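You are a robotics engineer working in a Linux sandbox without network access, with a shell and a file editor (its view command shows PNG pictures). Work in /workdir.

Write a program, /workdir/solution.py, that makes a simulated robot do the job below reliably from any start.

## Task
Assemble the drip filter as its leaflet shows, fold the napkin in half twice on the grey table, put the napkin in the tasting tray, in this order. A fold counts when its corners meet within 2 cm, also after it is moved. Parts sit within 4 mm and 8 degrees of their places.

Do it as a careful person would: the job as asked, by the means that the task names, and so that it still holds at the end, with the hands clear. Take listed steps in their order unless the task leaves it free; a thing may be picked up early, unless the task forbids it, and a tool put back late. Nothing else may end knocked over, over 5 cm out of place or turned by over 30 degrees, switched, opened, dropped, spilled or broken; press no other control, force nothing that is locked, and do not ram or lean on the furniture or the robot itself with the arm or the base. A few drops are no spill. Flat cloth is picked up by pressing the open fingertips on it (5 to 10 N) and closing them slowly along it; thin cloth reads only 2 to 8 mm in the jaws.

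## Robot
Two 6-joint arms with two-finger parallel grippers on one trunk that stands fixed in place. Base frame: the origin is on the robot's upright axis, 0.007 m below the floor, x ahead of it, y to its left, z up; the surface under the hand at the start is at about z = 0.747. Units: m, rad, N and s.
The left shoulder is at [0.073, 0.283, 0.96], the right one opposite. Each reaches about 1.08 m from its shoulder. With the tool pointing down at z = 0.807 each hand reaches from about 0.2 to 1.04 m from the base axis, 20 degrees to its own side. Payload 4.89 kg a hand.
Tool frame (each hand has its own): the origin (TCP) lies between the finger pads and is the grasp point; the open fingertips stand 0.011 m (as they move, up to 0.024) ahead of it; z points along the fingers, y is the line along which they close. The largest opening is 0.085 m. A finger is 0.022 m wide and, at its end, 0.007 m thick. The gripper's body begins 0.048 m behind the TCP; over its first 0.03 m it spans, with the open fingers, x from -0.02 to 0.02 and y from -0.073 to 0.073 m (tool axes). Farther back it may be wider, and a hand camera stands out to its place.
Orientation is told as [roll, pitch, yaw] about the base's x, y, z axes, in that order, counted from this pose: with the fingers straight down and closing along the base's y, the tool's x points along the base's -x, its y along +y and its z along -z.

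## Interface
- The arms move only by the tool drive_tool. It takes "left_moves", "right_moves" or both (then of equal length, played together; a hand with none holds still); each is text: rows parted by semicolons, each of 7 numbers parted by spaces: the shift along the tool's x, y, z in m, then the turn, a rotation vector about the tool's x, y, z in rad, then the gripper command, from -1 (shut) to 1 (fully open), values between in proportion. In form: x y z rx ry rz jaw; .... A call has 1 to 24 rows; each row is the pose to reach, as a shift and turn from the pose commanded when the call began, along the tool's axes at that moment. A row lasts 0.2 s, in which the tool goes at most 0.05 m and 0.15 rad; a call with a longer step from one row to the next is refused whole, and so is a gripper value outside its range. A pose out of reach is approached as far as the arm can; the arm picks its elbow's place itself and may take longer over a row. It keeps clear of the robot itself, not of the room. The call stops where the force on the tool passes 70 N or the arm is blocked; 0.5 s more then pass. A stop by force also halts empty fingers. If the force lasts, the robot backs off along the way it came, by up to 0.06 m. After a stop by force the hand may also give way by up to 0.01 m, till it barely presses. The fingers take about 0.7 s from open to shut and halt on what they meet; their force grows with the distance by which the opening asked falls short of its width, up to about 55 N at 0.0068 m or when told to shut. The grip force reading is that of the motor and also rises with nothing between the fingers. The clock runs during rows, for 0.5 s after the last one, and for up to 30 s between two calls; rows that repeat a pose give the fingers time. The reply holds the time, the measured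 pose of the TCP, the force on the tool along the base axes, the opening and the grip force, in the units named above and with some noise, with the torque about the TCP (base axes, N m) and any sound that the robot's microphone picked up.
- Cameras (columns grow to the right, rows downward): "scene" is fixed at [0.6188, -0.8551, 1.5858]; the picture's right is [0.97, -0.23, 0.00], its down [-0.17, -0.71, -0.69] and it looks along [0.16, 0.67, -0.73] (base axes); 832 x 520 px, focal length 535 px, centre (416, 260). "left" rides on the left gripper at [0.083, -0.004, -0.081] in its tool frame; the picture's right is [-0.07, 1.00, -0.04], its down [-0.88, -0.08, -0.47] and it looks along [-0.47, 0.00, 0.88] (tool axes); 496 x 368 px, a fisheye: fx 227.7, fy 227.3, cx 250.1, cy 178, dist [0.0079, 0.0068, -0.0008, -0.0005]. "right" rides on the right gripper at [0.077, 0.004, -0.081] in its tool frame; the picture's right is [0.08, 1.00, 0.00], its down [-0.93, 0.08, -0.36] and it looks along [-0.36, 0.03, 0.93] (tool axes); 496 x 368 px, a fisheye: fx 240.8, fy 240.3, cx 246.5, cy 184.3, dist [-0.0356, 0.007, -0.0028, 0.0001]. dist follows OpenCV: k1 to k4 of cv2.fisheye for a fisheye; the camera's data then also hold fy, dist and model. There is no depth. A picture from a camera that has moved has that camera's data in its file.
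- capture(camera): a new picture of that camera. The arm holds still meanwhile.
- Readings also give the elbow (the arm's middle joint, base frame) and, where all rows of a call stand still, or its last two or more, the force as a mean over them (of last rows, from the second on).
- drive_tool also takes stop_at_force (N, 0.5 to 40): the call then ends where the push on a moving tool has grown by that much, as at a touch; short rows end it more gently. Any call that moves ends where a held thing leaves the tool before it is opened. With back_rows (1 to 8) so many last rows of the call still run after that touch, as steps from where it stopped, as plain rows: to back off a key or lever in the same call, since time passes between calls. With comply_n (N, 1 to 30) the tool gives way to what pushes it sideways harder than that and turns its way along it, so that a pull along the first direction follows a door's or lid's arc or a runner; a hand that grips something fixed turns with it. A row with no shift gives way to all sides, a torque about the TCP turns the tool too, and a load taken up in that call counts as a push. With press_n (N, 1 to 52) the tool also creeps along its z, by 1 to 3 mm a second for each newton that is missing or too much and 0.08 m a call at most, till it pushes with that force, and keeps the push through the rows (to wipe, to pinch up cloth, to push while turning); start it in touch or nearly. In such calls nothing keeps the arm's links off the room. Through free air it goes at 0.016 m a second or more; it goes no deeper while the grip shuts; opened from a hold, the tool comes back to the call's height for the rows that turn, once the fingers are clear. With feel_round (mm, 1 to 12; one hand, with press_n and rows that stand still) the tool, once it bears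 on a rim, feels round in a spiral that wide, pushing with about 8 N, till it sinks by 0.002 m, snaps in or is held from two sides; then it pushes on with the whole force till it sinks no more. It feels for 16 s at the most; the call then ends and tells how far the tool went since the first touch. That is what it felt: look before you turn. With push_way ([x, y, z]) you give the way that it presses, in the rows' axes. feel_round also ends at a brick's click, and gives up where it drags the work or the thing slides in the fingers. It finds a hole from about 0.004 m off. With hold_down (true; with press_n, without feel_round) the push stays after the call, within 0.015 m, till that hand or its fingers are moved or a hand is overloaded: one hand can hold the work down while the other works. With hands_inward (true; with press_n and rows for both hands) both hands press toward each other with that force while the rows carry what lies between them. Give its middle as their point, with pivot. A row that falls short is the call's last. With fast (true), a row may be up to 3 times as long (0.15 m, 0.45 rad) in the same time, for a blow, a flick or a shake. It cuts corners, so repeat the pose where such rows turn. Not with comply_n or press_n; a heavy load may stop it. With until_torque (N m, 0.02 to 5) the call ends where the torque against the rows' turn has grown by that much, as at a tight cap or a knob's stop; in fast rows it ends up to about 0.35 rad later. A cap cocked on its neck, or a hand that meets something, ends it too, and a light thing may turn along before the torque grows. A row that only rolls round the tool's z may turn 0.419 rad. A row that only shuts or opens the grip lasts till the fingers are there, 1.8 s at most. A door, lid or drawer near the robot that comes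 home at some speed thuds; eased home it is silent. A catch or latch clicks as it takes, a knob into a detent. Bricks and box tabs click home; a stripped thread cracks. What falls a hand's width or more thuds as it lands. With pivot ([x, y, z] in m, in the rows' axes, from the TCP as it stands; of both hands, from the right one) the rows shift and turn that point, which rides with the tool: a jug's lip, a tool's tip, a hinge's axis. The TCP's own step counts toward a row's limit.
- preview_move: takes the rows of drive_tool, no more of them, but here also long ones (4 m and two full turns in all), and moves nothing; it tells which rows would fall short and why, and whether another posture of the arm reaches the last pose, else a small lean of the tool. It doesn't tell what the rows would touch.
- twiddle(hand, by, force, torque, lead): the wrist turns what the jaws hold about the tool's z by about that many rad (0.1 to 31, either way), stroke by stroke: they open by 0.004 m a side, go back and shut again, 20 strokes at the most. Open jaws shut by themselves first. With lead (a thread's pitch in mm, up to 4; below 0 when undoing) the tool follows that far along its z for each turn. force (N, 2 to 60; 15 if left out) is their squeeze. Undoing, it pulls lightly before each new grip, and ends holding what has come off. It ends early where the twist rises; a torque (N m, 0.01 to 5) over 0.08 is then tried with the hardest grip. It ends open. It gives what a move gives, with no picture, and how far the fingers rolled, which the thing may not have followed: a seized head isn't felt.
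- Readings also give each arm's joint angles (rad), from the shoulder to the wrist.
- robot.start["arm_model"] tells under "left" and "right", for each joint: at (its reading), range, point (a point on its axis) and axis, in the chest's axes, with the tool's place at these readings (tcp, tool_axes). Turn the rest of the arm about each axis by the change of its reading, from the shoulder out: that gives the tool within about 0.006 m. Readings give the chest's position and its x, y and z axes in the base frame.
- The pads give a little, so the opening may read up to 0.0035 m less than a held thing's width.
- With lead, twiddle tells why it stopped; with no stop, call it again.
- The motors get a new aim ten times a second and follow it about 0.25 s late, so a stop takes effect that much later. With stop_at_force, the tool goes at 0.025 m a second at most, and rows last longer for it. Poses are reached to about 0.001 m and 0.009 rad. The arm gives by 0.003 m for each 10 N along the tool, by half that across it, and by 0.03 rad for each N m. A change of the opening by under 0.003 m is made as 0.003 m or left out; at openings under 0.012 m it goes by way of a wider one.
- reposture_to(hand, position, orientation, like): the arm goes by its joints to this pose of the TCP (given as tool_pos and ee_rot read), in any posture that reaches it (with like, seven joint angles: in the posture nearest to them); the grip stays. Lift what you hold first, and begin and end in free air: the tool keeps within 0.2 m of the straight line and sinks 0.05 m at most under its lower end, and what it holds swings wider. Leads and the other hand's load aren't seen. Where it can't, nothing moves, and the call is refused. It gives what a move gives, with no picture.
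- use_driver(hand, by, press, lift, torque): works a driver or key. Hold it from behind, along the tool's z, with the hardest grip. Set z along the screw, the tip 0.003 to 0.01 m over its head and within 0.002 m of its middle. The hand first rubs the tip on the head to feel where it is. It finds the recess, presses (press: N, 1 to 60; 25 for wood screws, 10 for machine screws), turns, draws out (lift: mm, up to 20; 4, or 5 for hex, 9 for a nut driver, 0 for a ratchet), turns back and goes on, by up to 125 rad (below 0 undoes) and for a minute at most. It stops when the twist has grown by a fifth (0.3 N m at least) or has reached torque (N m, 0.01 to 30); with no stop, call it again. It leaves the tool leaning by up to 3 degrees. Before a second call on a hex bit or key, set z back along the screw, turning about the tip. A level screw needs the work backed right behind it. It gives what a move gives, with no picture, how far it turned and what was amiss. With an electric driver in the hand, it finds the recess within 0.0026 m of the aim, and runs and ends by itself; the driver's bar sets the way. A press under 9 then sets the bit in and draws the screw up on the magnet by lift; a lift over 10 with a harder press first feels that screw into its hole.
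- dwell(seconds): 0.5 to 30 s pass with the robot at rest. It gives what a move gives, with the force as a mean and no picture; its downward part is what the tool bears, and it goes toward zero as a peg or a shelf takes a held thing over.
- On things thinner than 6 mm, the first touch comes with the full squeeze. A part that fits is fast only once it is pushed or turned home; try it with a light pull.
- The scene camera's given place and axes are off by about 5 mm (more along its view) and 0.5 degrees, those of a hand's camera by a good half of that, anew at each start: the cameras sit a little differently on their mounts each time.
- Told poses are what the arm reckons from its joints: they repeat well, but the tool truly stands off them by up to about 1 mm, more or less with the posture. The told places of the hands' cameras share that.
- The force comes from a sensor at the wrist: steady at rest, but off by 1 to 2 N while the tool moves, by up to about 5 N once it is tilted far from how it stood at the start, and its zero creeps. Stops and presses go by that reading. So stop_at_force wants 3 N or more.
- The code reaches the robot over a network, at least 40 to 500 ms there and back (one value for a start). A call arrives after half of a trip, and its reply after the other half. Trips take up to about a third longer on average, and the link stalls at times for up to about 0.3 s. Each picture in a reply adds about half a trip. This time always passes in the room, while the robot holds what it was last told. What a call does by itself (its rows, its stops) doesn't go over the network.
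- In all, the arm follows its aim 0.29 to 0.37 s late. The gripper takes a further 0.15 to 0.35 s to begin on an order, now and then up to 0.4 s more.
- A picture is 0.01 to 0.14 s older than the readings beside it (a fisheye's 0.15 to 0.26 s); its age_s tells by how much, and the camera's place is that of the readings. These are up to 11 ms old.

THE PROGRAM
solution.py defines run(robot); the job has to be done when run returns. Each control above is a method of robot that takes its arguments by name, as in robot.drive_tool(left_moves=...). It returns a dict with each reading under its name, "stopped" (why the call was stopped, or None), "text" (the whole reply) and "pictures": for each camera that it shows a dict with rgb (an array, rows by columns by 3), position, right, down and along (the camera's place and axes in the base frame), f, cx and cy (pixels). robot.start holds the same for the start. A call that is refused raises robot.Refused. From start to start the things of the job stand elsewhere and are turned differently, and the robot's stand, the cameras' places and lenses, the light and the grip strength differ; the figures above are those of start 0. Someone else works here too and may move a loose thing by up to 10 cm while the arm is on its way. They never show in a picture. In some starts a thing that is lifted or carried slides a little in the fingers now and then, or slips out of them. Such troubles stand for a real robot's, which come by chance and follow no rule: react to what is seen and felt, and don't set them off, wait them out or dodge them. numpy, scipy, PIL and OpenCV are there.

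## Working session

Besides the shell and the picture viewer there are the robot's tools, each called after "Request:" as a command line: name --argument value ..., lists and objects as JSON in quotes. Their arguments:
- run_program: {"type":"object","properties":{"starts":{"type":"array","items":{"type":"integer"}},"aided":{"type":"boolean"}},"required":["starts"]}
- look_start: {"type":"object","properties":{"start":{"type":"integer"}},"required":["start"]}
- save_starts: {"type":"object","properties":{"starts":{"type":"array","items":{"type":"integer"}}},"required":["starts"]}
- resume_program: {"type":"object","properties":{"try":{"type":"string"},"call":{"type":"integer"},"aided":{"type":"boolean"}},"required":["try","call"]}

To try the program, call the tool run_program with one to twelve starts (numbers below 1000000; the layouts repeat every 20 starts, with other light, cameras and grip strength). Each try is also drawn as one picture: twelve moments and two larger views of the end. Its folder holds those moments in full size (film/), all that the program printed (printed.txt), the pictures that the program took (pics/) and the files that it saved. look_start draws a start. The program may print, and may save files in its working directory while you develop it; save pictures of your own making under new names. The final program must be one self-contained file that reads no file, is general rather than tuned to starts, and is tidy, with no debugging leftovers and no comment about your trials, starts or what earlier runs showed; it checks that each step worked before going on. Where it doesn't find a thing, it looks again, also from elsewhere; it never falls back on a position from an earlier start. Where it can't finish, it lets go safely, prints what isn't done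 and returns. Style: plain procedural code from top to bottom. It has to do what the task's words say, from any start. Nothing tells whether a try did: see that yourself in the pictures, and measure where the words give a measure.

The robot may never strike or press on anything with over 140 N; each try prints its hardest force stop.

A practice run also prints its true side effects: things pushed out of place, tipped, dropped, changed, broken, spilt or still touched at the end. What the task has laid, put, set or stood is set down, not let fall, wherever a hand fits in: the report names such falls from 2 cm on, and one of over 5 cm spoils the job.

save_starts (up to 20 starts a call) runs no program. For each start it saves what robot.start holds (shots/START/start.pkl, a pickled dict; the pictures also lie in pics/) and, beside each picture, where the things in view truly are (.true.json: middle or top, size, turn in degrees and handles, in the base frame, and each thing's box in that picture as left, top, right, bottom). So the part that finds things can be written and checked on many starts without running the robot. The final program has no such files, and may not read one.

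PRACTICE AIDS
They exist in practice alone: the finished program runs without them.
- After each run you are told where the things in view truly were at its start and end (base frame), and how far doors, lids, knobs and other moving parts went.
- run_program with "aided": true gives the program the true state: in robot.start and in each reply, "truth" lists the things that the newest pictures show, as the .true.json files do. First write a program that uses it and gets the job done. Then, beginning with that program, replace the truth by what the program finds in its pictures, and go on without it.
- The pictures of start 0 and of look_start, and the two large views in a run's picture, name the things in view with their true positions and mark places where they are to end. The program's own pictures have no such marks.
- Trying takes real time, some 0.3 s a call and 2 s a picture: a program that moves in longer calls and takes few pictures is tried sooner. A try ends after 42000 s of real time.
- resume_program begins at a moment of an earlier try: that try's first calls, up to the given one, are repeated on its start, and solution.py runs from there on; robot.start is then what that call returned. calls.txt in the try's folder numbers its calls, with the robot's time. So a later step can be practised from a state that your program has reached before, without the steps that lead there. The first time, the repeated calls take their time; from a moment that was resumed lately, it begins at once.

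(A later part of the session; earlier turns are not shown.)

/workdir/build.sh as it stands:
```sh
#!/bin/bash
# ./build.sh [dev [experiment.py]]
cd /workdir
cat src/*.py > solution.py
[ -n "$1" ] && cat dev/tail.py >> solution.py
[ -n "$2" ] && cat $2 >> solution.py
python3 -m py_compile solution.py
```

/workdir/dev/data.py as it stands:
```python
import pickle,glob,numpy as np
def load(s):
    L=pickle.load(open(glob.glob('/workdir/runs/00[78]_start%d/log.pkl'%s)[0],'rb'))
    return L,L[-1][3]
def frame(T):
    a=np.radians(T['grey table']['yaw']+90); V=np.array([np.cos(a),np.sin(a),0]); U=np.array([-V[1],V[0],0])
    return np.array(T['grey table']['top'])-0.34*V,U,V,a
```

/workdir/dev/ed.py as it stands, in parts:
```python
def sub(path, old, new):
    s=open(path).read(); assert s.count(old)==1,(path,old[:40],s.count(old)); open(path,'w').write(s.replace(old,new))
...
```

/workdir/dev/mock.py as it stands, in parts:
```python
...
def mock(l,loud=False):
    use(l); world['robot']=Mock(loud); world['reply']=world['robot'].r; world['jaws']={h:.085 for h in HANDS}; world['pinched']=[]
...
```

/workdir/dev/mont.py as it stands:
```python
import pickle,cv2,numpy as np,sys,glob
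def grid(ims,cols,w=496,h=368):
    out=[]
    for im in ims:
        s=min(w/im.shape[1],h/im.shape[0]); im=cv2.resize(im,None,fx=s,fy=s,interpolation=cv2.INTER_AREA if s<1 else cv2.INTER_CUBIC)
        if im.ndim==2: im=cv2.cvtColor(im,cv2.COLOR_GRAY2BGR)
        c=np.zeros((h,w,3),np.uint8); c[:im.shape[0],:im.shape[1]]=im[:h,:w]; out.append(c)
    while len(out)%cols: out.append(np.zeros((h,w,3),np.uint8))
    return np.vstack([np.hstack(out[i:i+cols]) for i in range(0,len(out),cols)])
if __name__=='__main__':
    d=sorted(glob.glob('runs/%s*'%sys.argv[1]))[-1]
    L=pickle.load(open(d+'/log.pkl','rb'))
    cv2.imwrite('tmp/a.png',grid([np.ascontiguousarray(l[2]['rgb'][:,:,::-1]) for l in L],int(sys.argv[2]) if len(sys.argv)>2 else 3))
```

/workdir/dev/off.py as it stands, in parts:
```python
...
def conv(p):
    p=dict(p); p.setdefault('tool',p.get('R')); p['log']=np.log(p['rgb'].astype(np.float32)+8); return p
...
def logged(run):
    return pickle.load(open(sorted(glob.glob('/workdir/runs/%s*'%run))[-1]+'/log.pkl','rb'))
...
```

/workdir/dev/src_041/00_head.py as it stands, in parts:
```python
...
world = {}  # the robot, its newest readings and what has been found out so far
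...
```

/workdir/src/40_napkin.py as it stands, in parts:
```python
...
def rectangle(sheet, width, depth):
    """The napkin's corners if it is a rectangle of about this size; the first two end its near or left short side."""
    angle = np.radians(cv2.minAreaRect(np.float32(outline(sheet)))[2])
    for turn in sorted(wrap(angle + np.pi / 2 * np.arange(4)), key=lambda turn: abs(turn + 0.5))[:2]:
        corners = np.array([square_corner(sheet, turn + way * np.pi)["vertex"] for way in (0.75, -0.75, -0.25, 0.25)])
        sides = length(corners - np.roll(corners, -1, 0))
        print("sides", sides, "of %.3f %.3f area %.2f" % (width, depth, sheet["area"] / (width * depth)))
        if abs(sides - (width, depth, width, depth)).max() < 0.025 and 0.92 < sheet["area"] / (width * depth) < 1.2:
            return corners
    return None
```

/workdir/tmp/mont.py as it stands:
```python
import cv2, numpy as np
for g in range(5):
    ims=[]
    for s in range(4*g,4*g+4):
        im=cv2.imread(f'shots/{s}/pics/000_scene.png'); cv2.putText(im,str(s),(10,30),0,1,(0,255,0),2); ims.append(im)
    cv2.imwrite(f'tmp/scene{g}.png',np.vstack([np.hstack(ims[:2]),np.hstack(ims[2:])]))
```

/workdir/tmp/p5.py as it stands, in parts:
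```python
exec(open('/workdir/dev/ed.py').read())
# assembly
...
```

```bash
cd /workdir && cat src/45_open.py src/47_fold.py src/50_main.py
```

```text
# ---------------------------------------------------------------- opening the napkin out

PINCH = 0.034  # how wide the fingers start when they pinch up cloth
LANE = -0.41  # the y along which the napkin is laid out


def has_cloth(hand):
    return world["jaws"][hand] == 0 and finger_gap(hand) > 0.0006


def pressing(x, y, yaw, gap):
    """The pose in which the upright fingers bear on the napkin there."""
    return tips_at(np.array([x, y, 0.002]), attitude(yaw), gap), attitude(yaw), gap


def can_press(hand, touch):
    place, axes, gap = pressing(*touch)
    return reaches(hand, place + 0.03 * UP, axes) and room_left(arm_balls(hand, place, axes, gap)) > 0.004


def slide(starts, ends):
    """Press the fingers lightly on the napkin and slide it along from one touch of each hand (x, y, yaw, gap) to another."""
    for hand, touch in starts.items():
        place, axes, gap = pressing(*touch)
        fly(hand, place + 0.025 * UP, axes, gap)
        feel_down(hand, place)
    count = max(length(np.subtract(ends[hand], starts[hand]) / (0.007, 0.007, 0.05, 0.005)) for hand in starts)
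    rows = {}
    for hand in starts:
        poses = [pressing(*touch) for touch in np.linspace(starts[hand], ends[hand], min(24, 3 + int(count)))]
        rows[hand] = [(place + UP * (tool_pose(hand)[0] - poses[0][0]), axes, gap) for place, axes, gap in poses]
    send_rows(rows, press_n=3.5)
    travel({hand: [(tool_pose(hand)[0] + 0.05 * UP, None, None)] for hand in starts})


def see_napkin():
    """A view of the whole napkin from above; if an edge of it hangs over the table's front, it is slid in first."""
    for view in [((0.16, -0.45), 0.36, 0.0)] * 2 + [((0.2, -0.4), 0.36, 1.5), ((0.16, -0.45), 0.36, 0.0)]:
        sheet = napkin_view(view_from("right", *view))
        points = sheet["grid"][sheet["cloth"]]
        brink = points[points[:, 0] < 0.004]
        if len(brink) * sheet["step"] ** 2 > 0.0004 and points[:, 0].max() < 0.34:
            print("slide in")
            depth = min(0.1, points[:, 0].max() / 2)
            slide(*(dict(right=(x, np.median(brink[:, 1]), 0, WIDE_OPEN)) for x in (depth, depth + 0.05)))
        elif sheet["area"] > 0.009:
            break
    need(sheet["area"] > 0.004, "the napkin isn't to be seen")
    return sheet


def pinch_place(sheet, tip, axes):
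    """The place nearest to a corner's tip where both open fingertips bear on cloth."""
    places = level_grid(tip - 0.07, tip + 0.07, 0.0015)[..., :2].reshape(-1, 2)
    across = unit(axes[:2, 1])
    soles = np.array([side * (PINCH / 2 + 0.008) * across + end * 0.011 * across[::-1] * (1, -1) for side in (1, -1) for end in (1, -1)])
    points = places[:, None] + soles
    off_cloth = (1 - read_off(sheet, "cloth", points)) * read_off(sheet, "seen", points) + (points[..., 0] < 0.003)
    return places[np.argmin(length(places - tip) + (off_cloth > 0.5).sum(1))]


def over_pinch(hand, xy, axes):
    """The pose from which the hand comes down for a pinch."""
    return pull_into_reach(hand, tips_at(at(xy, 0.09), axes), axes), axes, PINCH


def pinch_options(hand, sheet, corner, toward):
    """The best ways to pinch up a corner with the jaws about across this direction: cost, place and axes."""
    yaw = bearing(max(corner["ways"], key=lambda way: way @ toward)) if corner["own"] > 0.5 else bearing(toward)
    options = []
    for turn in np.arange(-1.6, 1.7, 0.2):
        xy = pinch_place(sheet, corner["tip"], attitude(yaw + turn))
        for lean in np.arange(-0.8, 0.9, 0.1):
            axes = attitude(yaw + turn, lean)
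            if all(reaches(hand, tips_at(at(xy, z), axes), axes) for z in (0, 0.07)):
                if room_left(arm_balls(hand, tips_at(at(xy, 0.003), axes), axes, PINCH)) > 0.004:
                    options.append((lean ** 2 + 0.3 * abs(lean) + 0.5 * abs(turn), xy, axes))
    return sorted(options, key=first)[:40]


def pinch_balls(hand, xy, axes):
    """The arm's balls while it pinches there, and all that it sweeps through on its way from where it parks."""
    start, end = parked(hand), over_pinch(hand, xy, axes)
    way = [between(hand, start, end, share) for share in np.linspace(0.4, 1, 7)]
    poses = [(tips_at(at(xy, z), axes), axes, PINCH) for z in (0.02, 0.0, 0.06)]
    poses += [(pull_into_reach(hand, at(place, 0.125), frame), frame, gap) for place, frame, gap in way]
    balls = [arm_balls(hand, *pose) for pose in poses]
    return balls[0], np.vstack(balls)


def plan_pair(sheet, left, right):
    """The cost of pinching up these corners with the left and right hand, and each hand's corner and axes, in the order to go."""
    corners, options = dict(left=left, right=right), {}
    for hand, corner in corners.items():
        options[hand] = [(cost, hand, axes, *pinch_balls(hand, xy, axes))
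                         for cost, xy, axes in pinch_options(hand, sheet, corner, corners[other(hand)]["tip"] - corner["tip"])]
    for pair in sorted(product(options["right"], options["left"]), key=lambda pair: sum(map(first, pair))):
        for (cost, hand, axes, still, _), (next_cost, next_hand, next_axes, _, swept) in permutations(pair):
            if room_between(still, swept) > 0.015:
                return cost + next_cost, {hand: (corners[hand], axes), next_hand: (corners[next_hand], next_axes)}
    return np.inf, None


def pinch(hand, xy, axes):
    """Pinch up the cloth there and lift it a little; if it stays down, try wider and harder. Tells whether it is held."""
    for gap, force in ((PINCH, 8.5), (PINCH + 0.006, 10)):
        move(hand, tips_at(at(xy, 0.03), axes, gap), axes, gap)
        move(hand, tips_at(at(xy, 0.012), axes, gap))
        feel_down(hand, tips_at(at(xy, 0.001), axes, gap))
        place, now = tool_pose(hand)
        send_rows({hand: [(place, now, g) for g in np.linspace(gap, 0, 8)]}, press_n=force, push_way=list(-now[2]))
        move(hand, tips_at(at(xy, 0.02), axes), gap=0.0, step=0.005)
        print(hand, "pinch", xy, "%.1f" % (1000 * finger_gap(hand)))
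        if has_cloth(hand):
            return True
    return False


def pinch_corner(hand, sheet, corner, axes):
    """Pinch up a corner after a closer look, since the cloth may have shifted. Tells whether it is held."""
    world["pinched"].append(corner["tip"])
    xy = pinch_place(sheet, corner["tip"], axes)
    if not glide(hand, *over_pinch(hand, xy, axes)):
        print("held up")
        return False
    close = napkin_view(look(hand), xy - 0.13, xy + 0.13, 0.001)
    points = close["grid"][close["cloth"] & (length(close["grid"][..., :2] - corner["tip"]) < 0.06)][:, :2]
    if len(points) < 300:
        return False
    tip = points[np.argmin(points @ corner["ways"].sum(0))]
    print("closer", 1000 * (tip - corner["tip"]))
    return length(tip - corner["tip"]) < 0.055 and pinch(hand, pinch_place(close, tip, axes), axes)


def cloth_pose(hand, point, upright):
    """The pose with the shut fingertips at this point, tilted outward as far as the arm's reach asks."""
    hinge = at(heading(bearing(point - shoulder(hand)) - np.pi / 2), 0)
    for tilt in np.arange(0, 0.85, 0.04):
        axes = Rotation.from_rotvec(tilt * hinge).as_matrix() @ upright
        if arm_shape(hand, tips_at(point, axes), axes)[1] > 0.015:
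            break
    return pull_into_reach(hand, tips_at(point, axes), axes), axes, None


def edge_poses(hold, middle, turn=0.0):
    """The hands' poses with the held edge's middle there and turned by so much from along the table's front.

    The hold tells, for each hand, how far to the left of that middle it grips and its axes.
    """
    return {hand: cloth_pose(hand, middle + turned((0, aside, 0), turn), turned(axes, turn)) for hand, (aside, axes) in hold.items()}


def carry_edge(hold, stages, **options):
    """Take the edge through stages of (middle, turn) if any hand has it. Tells whether all hands still hold it."""
    poses = [edge_poses(hold, *stage) for stage in stages]
    if any(map(has_cloth, hold)):
        travel({hand: [pose[hand] for pose in poses] for hand in hold}, **options)
    return all(map(has_cloth, hold))


def drop_cloth(hands):
    """Lower what these hands hold to the table, open them and rise."""
    travel({hand: [(tool_pose(hand)[0] - UP * max(fingertips(hand)[2] - 0.015, 0) * has_cloth(hand), None, None)] for hand in hands})
    travel({hand: [(None, None, 0.015), (None, None, 0.03)] for hand in hands})
    travel({hand: [(pull_into_reach(hand, tool_pose(hand)[0] + 0.09 * UP, tool_pose(hand)[1]), None, None)] for hand in hands}, step=0.02)


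def lift_corners():
    """Lift the two pinched corners over the table's front and draw them taut. Tells the hold and its width."""
    left, right = map(fingertips, HANDS)
    middle, width, turn = (left + right) / 2, length(left - right), wrap(bearing(right - left) + np.pi / 2)
    twist = {hand: np.clip(wrap(bearing(SIDE[hand] * tool_pose(hand)[1][:, 1]) - turn), -1.2, 1.2) for hand in HANDS}

    def hold(apart):
        return {hand: (SIDE[hand] * apart / 2 - max(apart / 2 - 0.135, 0),
                       attitude(-SIDE[hand] * np.pi / 2, 0.3 * (apart < 0.21)) @ turned(np.eye(3), -twist[hand])) for hand in HANDS}

    goal, ways = np.array([0.05, LANE, 0.33]), {hand: [] for hand in HANDS}
    for (share, z), hand in product(((0, 0.12), (0.25, 0.2), (0.5, 0.26), (0.75, 0.3), (1, 0.33)), HANDS):
        axes = between(hand, (*tool_pose(hand), 0), (*edge_poses(hold(width), goal)[hand][:2], 0), share)[1]
        point = at(middle + share * (goal - middle), z) + turned((0, SIDE[hand] * width / 2, 0), turn * (1 - share))
        ways[hand].append(cloth_pose(hand, point, axes))
    travel(ways, step=0.035)
    if carry_edge(hold(width - 0.012), [(goal,)]):
        carry_edge(hold(0.4), [(goal,)], stop_at_force=3, step=0.012)
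        print("stretch %.3f -> %.3f" % (width, length(fingertips("left") - fingertips("right"))))
        width = min(length(fingertips("left") - fingertips("right")) - 0.015, 0.355)
    return hold(width), width


def drape(hold, hanging):
    """Draw the hanging cloth over the table's front edge, which smooths it, till its lower end lies on the top."""
    far = next((x for x in np.arange(min(hanging, 0.36), 0.15, -0.01) if all(
        pose[1][:, 2] @ hold[hand][1][:, 2] > 0.85 and room_left(arm_balls(hand, *pose[:2], 0.03)) > 0.01
        for z in (0.03, 0.15) for hand, pose in edge_poses(hold, (x, LANE, z)).items())), 0.15)
    end = (far, LANE, min(0.035 + (hanging - far) / 0.55, 0.25))
    carry_edge(hold, [((x, LANE, z),) for x, z in ((-0.05, 0.33), (-0.05, 0.12), (0.04, 0.05))])
    return carry_edge(hold, [((far - 0.04, LANE, 0.035),), (end,)], step=0.028)


def drag_across(hand):
    """Let the cloth hang from one corner and lay it across the top. It stays over the table, since one grip may slip."""
    park(other(hand))
    start, end = LANE - 0.16 * SIDE[hand], LANE + 0.2 * SIDE[hand]
    far = next((x for x in np.arange(0.28, 0.15, -0.01) if can_press(hand, (x + 0.02, end, 0, PINCH))), 0.15)
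    move(hand, *cloth_pose(hand, at(fingertips(hand), max(fingertips(hand)[2], 0.2)), tool_pose(hand)[1]))
    carry_edge({hand: (0.0, attitude(0))}, [((0.1, start, 0.42),), ((0.05 + far / 2, LANE, 0.2),), ((far, end, 0.035),)], step=0.03)


def worth(corner):
    """How likely a corner of the outline is one of the napkin's own (sharp ones mostly are), less for each pinch there so far."""
    tries = sum(length(tip - corner["tip"]) < 0.025 for tip in world["pinched"][-6:])
    return np.clip(max(corner["own"], 2 * corner["ways"][0] @ corner["ways"][1]), 0.22, 0.85) * 0.6 ** tries


def pair_worth(a, b, round_trip):
    """How likely two corners of the outline lie on one edge of the napkin, and best at its ends."""
    chord, arc = length(a["tip"] - b["tip"]), round_trip / 2 - abs(abs(b["run"] - a["run"]) - round_trip / 2)
    if not 0.14 < chord < 0.35:
        return 0.0
    if arc < chord + 0.05:
        return worth(a) * worth(b) * (0.7 + chord / 0.3 * (arc < chord + 0.02))
    if min(a["own"], b["own"]) > 0.6:
        return worth(a) * worth(b) * (0.8 if a["stripe"] != b["stripe"] else 0.1)
    return worth(a) * worth(b) * 0.4 * (arc < 0.4)


def choose_corners(sheet, sideways):
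    """Each hand's corner and axes: for two corners that seem to end one edge (a side edge, if asked), else for the most likely one."""
    corners, round_trip = [c for c in find_corners(sheet) if c["tip"][0] > 0], 0.001 * len(outline(sheet))
    pairs = [(pair_worth(a, b, round_trip), (a, b)) for a, b in permutations(corners, 2)
             if (-0.4 if sideways else -1) <= unit(b["tip"] - a["tip"])[1] < 0.4]
    options = [(0.0, None)]
    for merit, pair in sorted(pairs, key=first)[-5:]:
        cost, plan = plan_pair(sheet, *pair)
        options.append((merit / (1 + 0.2 * cost), plan))
    for corner, hand in product(sorted(corners, key=worth)[-4:], HANDS):
        for cost, _, axes in pinch_options(hand, sheet, corner, np.array([1, -0.5 * SIDE[hand]]))[:1]:
            options.append(((0.08 - 0.04 * SIDE[hand]) * worth(corner) / (1 + 0.2 * cost), {hand: (corner, axes)}))
    merit, plan = max(options, key=first)
    need(plan, "no corner of the napkin is in reach")
    print("area %.3f merit %.2f" % (sheet["area"], merit), *["%s %s %.2f" % (h[0], c["tip"], c["own"]) for h, (c, _) in plan.items()])
    return plan


def lay_out(sheet, plan):
    """Lift the napkin by one or two corners and lay it down again, more open than it was."""
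    park(other(next(iter(plan))))
    if all(pinch_corner(hand, sheet, *plan[hand]) for hand in plan):
        hold, width = lift_corners() if len(plan) == 2 else (None, 0.0)
        holding = list(filter(has_cloth, plan))
        if len(holding) == 2:
            drape(hold, np.hypot(0.31, max(0.28 - width, 0)))
        elif holding:
            work_fingers(other(*holding), WIDE_OPEN if len(plan) == 1 else PINCH)
            drag_across(*holding)
    drop_cloth([hand for hand in plan if world["jaws"][hand] < 0.08] or plan)

# ---------------------------------------------------------------- folding the napkin

# A pinch from above gathers the cloth and lifts only its top layer. So to fold and carry the napkin,
# an edge is slid out over the table's front and gripped by its faces, one finger above the other.
GRIP_LANE = -0.36
GRIP_LINE = -0.002  # the fingertips' x in that grip
GRIP_TILT = 1.0
OVERHANGS = (0.019, 0.023, 0.026)  # by the number of folds; any more would hang straight down
SLACK = 0.98  # the hands carry an edge a little closer together than they gripped it
INSET = 0.02  # how far from its ends an edge is gripped for a fold


def tilted(axes, tilt, turn=0.0):
    """These axes tilted by so much from straight down toward the table's back, and then turned."""
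    return Rotation.from_euler("yz", [-tilt, turn]).as_matrix() @ axes


def edge_hold(hand, aside, splay=0.0):
    """How a hand holds an edge this far left of its middle, with the fingers turned by the splay."""
    return aside, tilted(tilted(attitude(-SIDE[hand] * np.pi / 2), GRIP_TILT, splay), -GRIP_TILT)


def lower_finger_at(point, axes, gap):
    """The pose in which the lower finger's pad ends at this point."""
    return point - axes[:, 2] * tips_ahead(gap) + axes[:, 1] * np.sign(axes[2, 1]) * gap / 2, axes, gap


def edge_turn(edge):
    """How far an edge, given by its left and right end, is turned from along the table's front."""
    return wrap(bearing(edge[1] - edge[0]) + np.pi / 2)


def corner_touches(edge):
    """Where the hands press on the two corners at this edge."""
    turn = edge_turn(edge)
    return {hand: (*(end + 0.054 * heading(turn - 0.73 * SIDE[hand])), turn, 0.02) for hand, end in zip(HANDS, edge)}


def close_look(hand, xy):
    """A picture with the hand's camera close above this place."""
    fly(hand, pull_into_reach(hand, at(xy + (0.08, 0), 0.08), attitude(0)), attitude(0), WIDE_OPEN)
    return look(hand)


def slide_out_by_corners(edge, side, overhang):
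    """Slide the limp, open napkin's edge out over the table's front, a hand on each corner. Tells its length, or None."""
    if not all(can_press(*touch) for touch in corner_touches(edge).items()):
        return None
    right, left = (napkin_view(close_look(hand, end), end - 0.13, end + 0.13, 0.001) for hand, end in zip(HANDS[::-1], edge[::-1]))
    ends, width, straight = near_edge(left, right)
    if not straight or width < side - 0.01 or length(ends - edge).max() > 0.025:
        return None
    slide(corner_touches(ends), corner_touches(np.array([(-overhang, GRIP_LANE + side * width / 2) for side in (1, -1)])))
    return width


def slide_edge(edge, x, behind):
    """Slide the folded napkin, pressed this far behind an edge, till that edge lies along the table's front at this x."""
    turn = edge_turn(edge)
    place, axes, _ = pressing(*(edge.mean(0) + behind * heading(turn)), 0, WIDE_OPEN)
    start = pull_into_reach("right", place, axes)
    end = (x + behind, GRIP_LANE, 0) + turned(start - place, -turn)
    slide(dict(right=(*start[:2], 0, WIDE_OPEN)), dict(right=(*end[:2], -1.06 * turn, WIDE_OPEN)))


def slide_out(edge, behind, overhang):
    """Slide the folded napkin's edge near to the table's front and, after a close look, out over it. Tells its length, or None."""
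    slide_edge(edge, 0.02, behind)
    sheet = napkin_view(view_from("right", (0.07, GRIP_LANE), 0.14, 0.0), (-0.01, -0.65), (0.2, -0.1), 0.001)
    ends, width, _ = near_edge(sheet, sheet, "vertex")
    if abs(width - length(edge[1] - edge[0])) > 0.025 or length(ends.mean(0) - (0.02, GRIP_LANE)) > 0.05:
        return None
    slide_edge(ends, -overhang, 0.06)
    return width


def grip_line(axes):
    """How near to the table's front the middle of the lower fingertip may come."""
    return GRIP_LINE - 0.011 * abs(tilted(axes, GRIP_TILT)[0, 0])


def grip_edge(hold, overhang):
    """Come up under the overhanging edge, shut the fingers on it and lift. Tells whether it is held."""
    def poses(stages):
        return {hand: [lower_finger_at((grip_line(axes) + x, GRIP_LANE + aside, z), tilted(axes, GRIP_TILT), gap)
                       for x, z, gap in stages] for hand, (aside, axes) in hold.items()}

    below = -overhang - 0.007
    for hand, (pose,) in poses([(below, 0.05, 0.06)]).items():
        fly(hand, *pose)
    travel(poses([(below, below, 0.06)]), step=0.03)
    travel(poses([(0, below, 0.06), (0, 0.002, 0.05)]), step=0.008)
    travel(poses([(0, 0.003, gap) for gap in np.linspace(0.045, 0, 10)]))
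    print("shut", [finger_gap(hand) for hand in hold])
    if not all(map(has_cloth, hold)):
        for hand in hold: snap("shut %.4f" % finger_gap(hand), hand, True, True)
        travel(poses([(0, 0.003, 0.015), (0, 0.003, 0.03), (below, 0.003, 0.03)]), step=0.01)
        return False
    travel({hand: [cloth_pose(hand, np.array([x, GRIP_LANE + SLACK * aside, z]), tilted(axes, tilt))
                   for x, z, tilt in ((0.01, 0.05, 0.95), (0.06, 0.19, 0.45))] for hand, (aside, axes) in hold.items()}, step=0.028)
    return True


def lay_flat(hold, hanging):
    return carry_edge(hold, [((0.04, LANE, 0.33),)]) & drape(hold, hanging)


def trailing_edge(hold, width, hanging, folds, leeway):
    """Drape the held napkin and tell where the held edge has to go; if the free end isn't neat, lay the napkin flat again."""
    if lay_flat(hold, hanging) and carry_edge(hold, [((0.23, LANE, 0.12),), ((0.16, LANE, 0.11),)], step=0.02):
        sheets = [napkin_view(look(hand), (-0.02, -0.68), (0.2, -0.15), 0.001) for hand in HANDS]
        ends, seen_width, straight = near_edge(*sheets, "vertex" if folds else "tip")
        if straight and max(abs(seen_width - width), 0.7 * np.ptp(ends[:, 0])) < leeway:
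            # In the second fold all four corners come to lie at the right end, so that end counts more.
            return ends + folds * np.array([-0.002, 0.35 * (width - seen_width)])
        lay_flat(hold, hanging)
    return None


def lay_edge_on(ends, hold, overhang):
    """Lay the held edge onto these corners and draw the lower fingers out from under it."""
    turn = edge_turn(ends)
    travel({hand: [cloth_pose(hand, at(ends.mean(0), z) + turned((overhang + grip_line(axes) + short, aside, 0), turn), tilted(axes, tilt, turn))
                   for short, z, tilt in ((0.095, 0.1, 0.5), (0.025, 0.05, 0.9), (0.005, 0.02, 0.9), (0.005, 0.008, 0.9))]
            for hand, (aside, axes) in hold.items()}, step=0.012)
    travel({hand: [lower_finger_at(fingertips(hand) + at(-back * heading(turn), back / 10), tool_pose(hand)[1], gap)
                   for back, gap in ((0, 0.008), (0, 0.016), (0, 0.025), (overhang + 0.015, 0.025))] for hand in hold}, step=0.01)


def fold_over(width, folds, side, leeway):
    """Lift the napkin by its overhanging edge, lay its other end on the table and the edge onto that. Tells whether it came to that."""
    overhang, aside = OVERHANGS[folds], width / 2 - INSET
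    hold = dict(right=edge_hold("right", -aside), left=edge_hold("left", aside, -0.3 * (aside < 0.1)))
    slack = {hand: (SLACK * aside, axes) for hand, (aside, axes) in hold.items()}
    ends = trailing_edge(slack, width, side - overhang + 0.035, folds, leeway) if grip_edge(hold, overhang) else None
    if ends is not None:
        lay_edge_on(ends, slack, overhang)
    drop_cloth(hold)
    return ends is not None


def put_in_tray(corners, side):
    """Carry the folded napkin by its open edge and lay it in the tray. Tells whether it lies there, still folded."""
    hand, overhang, aside = "right", OVERHANGS[2], -0.032
    close_look(hand, corners[1])
    look_for_tray()
    middle, yaw, size = world["tray"]
    if not slide_out(corners[:2], 0.065, overhang):
        return False
    if grip_edge({hand: edge_hold(hand, aside)}, overhang) and has_cloth(hand):
        home = GRIP_LINE + overhang + 0.006 - length(corners[2] - corners[1]) / 2
        stages = ((size / 2 + 0.02, 0.2, 0.5), (size / 2 + 0.02, 0.15, 0.5), (0.03, 0.07, 0.75), (home + 0.005, 0.04, 0.75), (home, 0.016, 0.75))
        travel({hand: [cloth_pose(hand, at(middle, z) + turned((ahead, aside, 0), yaw), tilted(attitude(np.pi / 2), tilt, yaw))
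                       for ahead, z, tilt in stages]}, step=0.02)
    place, axes = tool_pose(hand)
    move(hand, place + 0.008 * UP, gap=0.022)
    move(hand, place + 0.01 * UP - 0.07 * axes[:, 2], step=0.01)
    sheet = napkin_view(look_for_tray())
    corners = rectangle(sheet, side / 2, side / 2) if sheet["area"] > 0.004 else None
    if corners is not None: close_look(hand, corners[1])
    return corners is not None and tray_margin(corners).min() > 0.004


def serve_napkin():
    """Lay the napkin open, fold it twice and put it in the tray; whenever it isn't as neat as it should be, begin anew."""
    world["things"].pop("napkin", None)
    folds = side = tries = 0
    for _ in range(45):
        sheet = see_napkin()
        corners = rectangle(sheet, side / 2, side / folds) if folds else None
        if corners is None or tray_margin(corners).max() > 0:
            edge, side, straight = near_edge(sheet, sheet)
            flat = straight and sheet["area"] > 0.062
            whole = flat and side > (by_stripes := side_length(sheet, edge)) - 0.02
            if whole and tries < 5 and (width := slide_out_by_corners(edge, by_stripes, OVERHANGS[0])):
                folds, tries = int(fold_over(width, 0, side, 0.007 + 0.003 * tries)), tries + 1
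            else:
                turn_over = whole and plan_pair(sheet, square_corner(sheet, 0.75 * np.pi), square_corner(sheet, -0.75 * np.pi))[1]
                lay_out(sheet, turn_over or choose_corners(sheet, sideways=flat and not whole))
                folds = tries = 0
        elif folds == 1:
            if width := slide_out(corners[:2], side / 2, OVERHANGS[1]):
                folds += fold_over(width, 1, side, 0.02)
        elif put_in_tray(corners, side):
            return
    need(False, "the napkin won't lie neatly")


# ---------------------------------------------------------------- the job

def withdraw(hand):
    """Set down whatever the hand still holds, let go and draw the hand back."""
    if finger_gap(hand) > world["jaws"][hand] + 0.0008 and world["jaws"][hand] < 0.08:
        move(hand, tips_at(at(fingertips(hand), 0.003), tool_pose(hand)[1], finger_gap(hand)), stop_at_force=4)
        work_fingers(hand, min(finger_gap(hand) + 0.015, WIDE_OPEN))
        move(hand, tool_pose(hand)[0] + 0.06 * UP, step=0.02)
    park(hand)


def attempt(step, *arguments):
    """Run a step. Tells whether it went through, and prints why if it didn't."""
    try:
        step(*arguments)
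    except (RuntimeError, world["robot"].Refused) as complaint:
        print("Giving up:", complaint)
        return False
    return True


def run(robot):
    start = robot.start
    world.clear()
    world.update(robot=robot, reply=start, origin=np.array([0, 0, 0.745]), axes=np.eye(3), scale=1.0, wood=0.22,
                 jaws={hand: start[hand + "_finger_gap"] for hand in HANDS},
                 shoulders={hand: np.add(start["arm_model"][hand]["point"][0], start["chest position"]) for hand in HANDS},
                 mounts={hand: np.zeros(6) for hand in HANDS}, things={}, feet={}, stacked=[], missed=[], pinched=[],
                 leaflet=(np.array([0.42, 0.0]), np.array([1.0, 0.0])), tray=(np.zeros(2), 0.0, 0.0))
    if not (attempt(survey) and attempt(assemble)):
        print("Not done: the filter isn't assembled, and the napkin is neither folded nor in the tray.")
    elif not attempt(serve_napkin):
        print("Not done: the napkin doesn't lie folded in the tray.")
    for hand in HANDS:
        attempt(withdraw, hand)
```

```bash
cd /workdir && cat dev/tail.py dev/mock.py tmp/t7.py dev/ed.py dev/res.py
```

```text
# ================================================================ dev tail
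import pickle as _pk, time as _time, traceback as _tb, sys as _sys, copy as _copy, builtins as _bi
DEV = dict(pics=[], truth={}, n=0, trace=[], marks={})
FULL = {'coaster': 'coaster', 'glass': 'tasting glass', 'plate': 'filter plate', 'cup': 'filter cup', 'press': 'filter press', 'lid': 'filter lid'}
np.set_printoptions(precision=4, suppress=True, linewidth=200)

def trace(*a):
    DEV['trace'].append(' '.join(str(x) for x in a))

def print(*a):
    trace('  #', *a)
    if isinstance(a[0], str) and a[0].startswith('Giving'):
        _bi.print(*a)

def _stack(n=3):
    f, out = _sys._getframe(2), []
    while f and f.f_code.co_name != 'run':
        if f.f_code.co_name not in ('send_rows', 'travel', 'move', 'call'):
            out.append(f.f_code.co_name + (':' + f.f_locals['name'] if isinstance(f.f_locals.get('name'), str) and len(out) < 2 else ''))
        f = f.f_back
    return '<'.join(out[:n])

def _state():
    return _copy.deepcopy({k: v for k, v in world.items() if k not in ('robot', 'reply') and not k.startswith('pic')})

class _Proxy:
    def __init__(self, robot):
        self.r, self.start, self.Refused = robot, robot.start, robot.Refused
        self.take(robot.start)
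    def take(self, r):
        tr = r.get('truth') or []
        for t in (tr['things'] if isinstance(tr, dict) else tr):
            DEV['truth'][t['name']] = dict(t, call=DEV['n'])
    def __getattr__(self, m):
        def call(**kw):
            r = getattr(self.r, m)(**kw)
            DEV['n'] += 1
            self.take(r)
            if m == 'capture':
                trace(DEV['n'], 'pic', len(DEV['pics']), kw['camera'], _stack())
            else:
                hs = [h for h in HANDS if h + '_moves' in kw] or HANDS
                snd = [l for l in r['text'].split('\n') if 'sound' in l.lower() or 'heard' in l.lower() or 'felt' in l.lower() or 'first touch' in l.lower()]
                trace(DEV['n'], '%.0fs' % r['time'], _stack(), *['%s %s g%.4f F%s' % (h[0].upper(), to_table(r[h + '_tool_pos']), r[h + '_finger_gap'], r[h + '_wrist_force']) for h in hs], 'C%s' % np.round(corners() * 1000).astype(int).tolist() if 'serve_napkin0' in DEV['marks'] and 'napkin' in DEV['truth'] else '', r['stopped'] or '', *snd)
            return r
        return call

_look = look
def look(hand):
    p = _look(hand)
    DEV['pics'].append(dict(pic={k: v for k, v in p.items() if k != 'log'}, where=_stack(5), truth=dict(DEV['truth']), world=_state(), call=DEV['n']))
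    return p

def mark(tag):
    DEV['marks'][tag] = (DEV['n'], _state(), dict(DEV['truth']))
    trace('MARK', tag, DEV['n'], np.round(corners() * 1000).astype(int).tolist() if 'napkin' in DEV['truth'] and DEV['truth']['napkin']['call'] > 0 else '')

def _marked(fn):
    def wrapped(*a, **k):
        mark(fn.__name__ + str(sum(t.startswith(fn.__name__) for t in DEV['marks'])))
        return fn(*a, **k)
    return wrapped

for _n in ('assemble', 'serve_napkin', 'lay_out', 'fold_over', 'put_in_tray'):
    if _n in globals():
        globals()[_n] = _marked(globals()[_n])

_run = run
def run(robot):
    t0 = _time.process_time()
    try:
        globals().get('experiment', _run)(_Proxy(robot))
    except Exception:
        trace(_tb.format_exc())
        _bi.print(_tb.format_exc().strip().split("\n")[-1])
    mark('end')
    trace('cpu %.0f' % (_time.process_time() - t0))
    open('trace.txt', 'w').write('\n'.join(DEV['trace']) + '\n')
    _pk.dump(DEV['pics'], open('log.pkl', 'wb'))
    _pk.dump(DEV['marks'], open('marks.pkl', 'wb'))

def resume(robot, folder, mark=None, pic=None):
    world.clear()
    if mark:
        DEV['n'], state, DEV['truth'] = _pk.load(open('/workdir/runs/%s/marks.pkl' % folder, 'rb'))[mark]
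    else:
        l = _pk.load(open('/workdir/runs/%s/log.pkl' % folder, 'rb'))[pic]
        DEV['n'], state, DEV['truth'] = l['call'], l['world'], l['truth']
    world.update(state, robot=robot)
    world['reply'] = robot.dwell(seconds=0.5)

def true_foot(name):
    t = DEV['truth'][FULL[name]]
    return to_table(t['centre']) - UP * t['size'][2] / 2, t['tilt']

def corners():
    return to_table(DEV['truth']['napkin']['own_corners'])

def snap(tag, camera='scene', zoom=False, quiet=False):
    p = world['robot'].capture(camera=camera)['pictures'][camera]
    im = np.ascontiguousarray(p['rgb'][:, :, ::-1])
    if camera == 'scene':
        c = (world['origin'] + world['axes'] @ (0.15, -0.62, 0.05) - p['position']) @ np.stack([p['right'], p['down'], p['along']], 1)
        u, v = (c[:2] / c[2] * p['f'] + (p['cx'], p['cy'])).astype(int)
        im = cv2.resize(im[max(v - 120, 0):v + 120, max(u - 160, 0):u + 160], None, fx=1.55, fy=1.55, interpolation=cv2.INTER_CUBIC)
    if zoom:
        im = cv2.resize(im[120:300, 130:370], None, fx=2, fy=2, interpolation=cv2.INTER_CUBIC)
    cv2.putText(im, '%d %s' % (DEV['n'], tag), (5, 15), 0, .5, (0, 255, 255))
    DEV['snaps'] = DEV.get('snaps', 0) + 1
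    cv2.imwrite('snap%02d.png' % DEV['snaps'], im)
    if 'napkin' in DEV['truth'] and not quiet:
        print(tag, DEV['n'], np.round(corners() * 1000).astype(int).tolist(), DEV['truth']['napkin']['lies_open'], 'top %.0f' % (1000 * (DEV['truth']['napkin']['top_z'] - world['origin'][2])))
# kinematic stand-in for the robot: exec after dev/off.py, then mock(logged_entry); .worst = least room to things / between arms / spare reach
class Mock:
    class Refused(Exception): pass
    def __init__(s,loud):
        s.r={'stopped':None}; s.floor=0.0015; s.loud=loud; s.worst=dict(room=(1,''),arms=(1,''),spare=(1,'')); s.rows=0
        for h in HANDS: s.r.update({h+'_tool_pos':np.array([.46,.483*SIDE[h],1.06]),h+'_ee_rot':[0,0,0],h+'_finger_gap':.085})
    def drive_tool(s,**k):
        s.r=dict(s.r); f=sys._getframe(2); balls={}
        while f.f_code.co_name in('travel','move','glide','fly','carry_edge'): f=f.f_back
        who=f.f_code.co_name
        for h in HANDS:
            balls[h]=[arm_balls(h,*tool_pose(h),finger_gap(h))]*25
            if h+'_moves' not in k: continue
            rows=np.array([r.split() for r in k[h+'_moves'].split(';')],float); assert len(rows)<=24
            R0=Rotation.from_euler('xyz',s.r[h+'_ee_rot']).as_matrix()@FINGERS_DOWN; p0=s.r[h+'_tool_pos']
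            full=np.vstack([np.zeros(7),rows]); rot=Rotation.from_rotvec(full[:,3:6])
            assert length(np.diff(full[:,:3],axis=0)).max()<=.05 and (rot[:-1].inv()*rot[1:]).magnitude().max()<=.15,'long row '+who
            poses=[(to_table(p0+R0@r[:3]),world['axes'].T@R0@q.as_matrix(),(r[6]+1)*.0425) for r,q in zip(full,rot)]
            balls[h]=[arm_balls(h,*p) for p in poses]
            for key,v in (('room',min(map(room_left,balls[h]))),('spare',min(arm_shape(h,*p[:2])[1] for p in poses))): s.worst[key]=min(s.worst[key],(round(float(v),3),who+h[0]))
            s.r.update({h+'_tool_pos':p0+R0@rows[-1,:3],h+'_ee_rot':Rotation.from_matrix(R0@rot[-1].as_matrix()@FINGERS_DOWN).as_euler('xyz'),h+'_finger_gap':max((rows[-1,6]+1)*.0425,s.floor)})
            if s.loud: sys.stdout.write('   %s %s %d %s\n'%(who,h[0],len(rows),np.round(to_table(s.r[h+'_tool_pos']),3)))
        s.rows+=len(rows)
        s.worst['arms']=min(s.worst['arms'],(round(float(min(map(room_between,*balls.values()))),3),who))
        return s.r
def mock(l,loud=False):
    use(l); world['robot']=Mock(loud); world['reply']=world['robot'].r; world['jaws']={h:.085 for h in HANDS}; world['pinched']=[]
def snap(*a): pass
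exec(open('/workdir/dev/off.py').read()); exec(open('/workdir/dev/mock.py').read())
import builtins
def replay(run,start,fn):
    global look,print
    L=logged(run); i0=start(L); mock(L[i0]); seq=iter(range(i0,len(L)))
    world.setdefault('site',world['feet'][[n for n in world['stacked'] if n!='press'][-1]][:2])
    look=lambda h: conv(L[next(seq)]['pic'])
    print=lambda *a:None
    try: fn()
    except StopIteration: builtins.print('out of pics')
    builtins.print(run,world['robot'].worst)
nap=lambda L:[i for i,l in enumerate(L) if 'see_napkin' in l['where']][0]
replay('040_start51',nap,serve_napkin)
_l=lay_out
def lay_out(sheet,plan):
    builtins.print({h:c['tip'] for h,(c,_) in plan.items()}); raise StopIteration
replay('040_start59',lambda L:48,serve_napkin)
def f():
    search_again(); builtins.print(world['site'],world['feet'])
    for sh in ((0,0),(.03,0),(.07,0),(0,-.1)):
        s0=world['site']; world['site']=s0+sh
        gs=[stacking_grip(n) for n in ('cup','press','lid')]
        builtins.print(sh,[g and (round(g['lean'],2),round(best_yaw('left',n,at(world['site'],PARTS[n]['foot']),g)[0],2)) for g,n in zip(gs,('cup','press','lid'))]); world['site']=s0
replay('040_start62',lambda L:34,f)
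def sub(path, old, new):
    s=open(path).read(); assert s.count(old)==1,(path,old[:40],s.count(old)); open(path,'w').write(s.replace(old,new))
def cut(path, start, end, new):
    s=open(path).read(); i=s.index(start); j=s.index(end,i) if end else len(s); open(path,'w').write(s[:i]+new+s[j:])
H,M,V,A,N,O,F,J=['/workdir/src/'+n+'.py' for n in '00_head 10_motion 20_vision 30_assembly 40_napkin 45_open 47_fold 50_main'.split()]
# python3 dev/res.py NNN : one line of outcome per start
exec(open('/workdir/dev/off.py').read())
import re
def spread(c): return max(length(a-b) for a in c for b in c)*1000
for d in sorted(glob.glob('/workdir/runs/%s*'%sys.argv[1])):
    try: tr=open(d+'/trace.txt').read(); m=pickle.load(open(d+'/marks.pkl','rb'))
    except Exception as e: print(d,e); continue
    world.clear(); world.update(m['end'][1]); t=m['end'][2]
    seq=''.join({'l':'L','f':'F','p':'T'}.get(k[0],'') for k in m)
    lost=[x.split('<')[1].split(':')[-1] if 'bring' in x else x.split('<')[0] for x in re.findall(r'\d+s (\S+) .*held thing',tr) if not x.startswith('pinch')]
    s='%s %ss %s lost%s search%d miss%d high[%s] %s'%(d.split('_start')[1],re.findall(r' (\d+)s ',tr)[-1],seq,lost,len(re.findall('pic .*',tr)) and sum('search_again' in l['where'] for l in logged(d.split('/')[-1]))//7,len(re.findall(r'shut .*0\.0[,\]]',tr)),' '.join(re.findall(r'HIGH (\S+)',tr)),re.findall(r'cpu \d+',tr)[0])
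    if t:
        P=[t[FULL[n]] for n in PARTS]
        s+=' | off %.0f tilt %d dz %s'%(1000*max(length(np.subtract(a['centre'],b['centre'])[:2]) for a,b in zip(P,P[1:])),max(p['tilt'] for p in P),' '.join('%.0f'%(1000*(to_table(p['centre'])[2]-p['size'][2]/2-PARTS[n]['foot']*world['scale'])) for n,p in zip(PARTS,P)))
        s+=' | spread %.0f tray %s'%(spread(np.array(t['napkin']['own_corners'])),np.round(1000*(to_table(t['napkin']['centre'])-to_table(t['tasting tray'].get('top') or t['tasting tray']['centre']))[:2]))
    print(s,*re.findall(r'Giving up.*|\w+Error.*',tr))
```

```bash
cd /workdir && cat dev/off.py && cat > tmp/t8.py <<'EOF'
exec(open('/workdir/dev/off.py').read()); exec(open('/workdir/dev/mock.py').read())
import builtins
def replay(run,start,fn):
    global look,print
    L=logged(run); i0=start(L); mock(L[i0]); state=dict(i=i0-1)
    world.setdefault('wood',0.22)
    def look(h):
        f=sys._getframe(1)
        if f.f_code.co_name=='close_look' and f.f_back.f_code.co_name=='put_in_tray': return None
        state['i']+=1
        if state['i']>=len(L): raise StopIteration
        return conv(L[state['i']]['pic'])
    print=lambda *a:None
    try: fn()
    except StopIteration: builtins.print('out of pics')
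    except RuntimeError as e: builtins.print('gave up',e)
    builtins.print(run,state['i'],len(L),world['robot'].worst)
nap=lambda L:[i for i,l in enumerate(L) if 'see_napkin' in l['where']][0]
for r in sys.argv[1:]:
    replay(r,nap,serve_napkin)
EOF
./build.sh && time python3 tmp/t8.py 041_start72 041_start74 041_start75 041_start76 041_start77 041_start79
```

```text
# offline loader: exec's src/*.py into this namespace and converts logged pictures
import glob,sys,pickle,time
sys.path.insert(0,'/workdir/dev')
for _f in sorted(glob.glob('/workdir/src/*.py')): exec(compile(open(_f).read(),_f,'exec'))
from mont import grid as montage
import data
FULL={'coaster':'coaster','glass':'tasting glass','plate':'filter plate','cup':'filter cup','press':'filter press','lid':'filter lid'}
def conv(p):
    p=dict(p); p.setdefault('tool',p.get('R')); p['log']=np.log(p['rgb'].astype(np.float32)+8); return p
def fresh(z):
    world.clear(); world.update(origin=np.array([0,0,z]),axes=np.eye(3),mounts={h:np.zeros(6) for h in HANDS},things={},shoulders={'left':np.array([.06,.42,.96]),'right':np.array([.06,-.42,.96])})
def logged(run):
    return pickle.load(open(sorted(glob.glob('/workdir/runs/%s*'%run))[-1]+'/log.pkl','rb'))
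def use(l):
    world.clear(); world.update(l['world']); return conv(l['pic'])
def draw(p,sh,cs,truth=None,tag=''):
    g=sh['grid']; v,seen=plan_view(p,g)
    im=np.uint8(np.clip(np.exp(v)-8,0,255)*(0.5+0.5*seen[...,None]))[...,::-1].copy()
    im[...,0]=np.maximum(im[...,0],np.uint8(np.clip(sh['stripes']/.25,0,1)*255))
    k=sh['step']/0.0013*max(1,0.5/(g.shape[0]*sh['step'])); im=cv2.resize(im[::-1,::-1],None,fx=k,fy=k)
    px=lambda q:tuple(int(x) for x in ((g[-1,-1,:2]-q[:2])/sh['step']*k+k/2)[::-1])
    if sh['cloth'].any():
        for q in outline(sh)[::4]: cv2.circle(im,px(q),0,(0,0,0))
    for c in cs:
        for w in c['ways']: cv2.line(im,px(c['tip']),px(c['tip']+.025*w),(0,255,255))
        cv2.putText(im,'%.2f'%c['own'],px(c['tip']),0,.45,(255,255,255))
    if truth and 'napkin' in truth:
        for q in to_table(truth['napkin']['own_corners']): cv2.circle(im,px(q),3,(0,255,0))
    cv2.putText(im,tag,(3,12),0,.5,(0,255,255)); return im
gave up generator raised StopIteration
041_start72 87 87 {'room': (0.003, 'grip_edgel'), 'arms': (-0.004, 'lift_corners'), 'spare': (0.013, 'feel_downr')}
041_start74 63 64 {'room': (-0.013, 'put_in_trayr'), 'arms': (-0.02, 'grip_edge'), 'spare': (0.015, 'drapel')}
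041_start75 78 79 {'room': (-0.013, 'put_in_trayr'), 'arms': (-0.027, 'grip_edge'), 'spare': (0.015, 'drapel')}
041_start76 81 82 {'room': (-0.013, 'put_in_trayr'), 'arms': (-0.027, 'grip_edge'), 'spare': (0.015, 'drapel')}
out of pics
041_start77 68 68 {'room': (0.003, 'grip_edgel'), 'arms': (0.01, 'feel_down'), 'spare': (0.015, 'pinch_cornerr')}
041_start79 77 78 {'room': (-0.013, 'put_in_trayr'), 'arms': (-0.024, 'grip_edge'), 'spare': (0.016, 'drop_clothl')}
real	2m5.174s
user	2m5.146s
sys	0m0.320s
```

```bash
cd /workdir && cat > tmp/p6.py <<'EOF'
exec(open('/workdir/dev/ed.py').read())
sub(N,'''        if abs(sides - (width, depth, width, depth)).max() < 0.025 and 0.92 < sheet["area"] / (width * depth) < 1.2:
''','''        tucked = depth > width and sides[1::2].mean() / 2 - sides[::2].mean() > 0.014
        if abs(sides - (width, depth, width, depth)).max() < 0.025 and 0.92 < sheet["area"] / (width * depth) < 1.2 and not tucked:
''')
EOF
python3 tmp/p6.py && ./build.sh dev && rm -rf dev/src_042 && cp -r src dev/src_042
```

```text
(no output)
```

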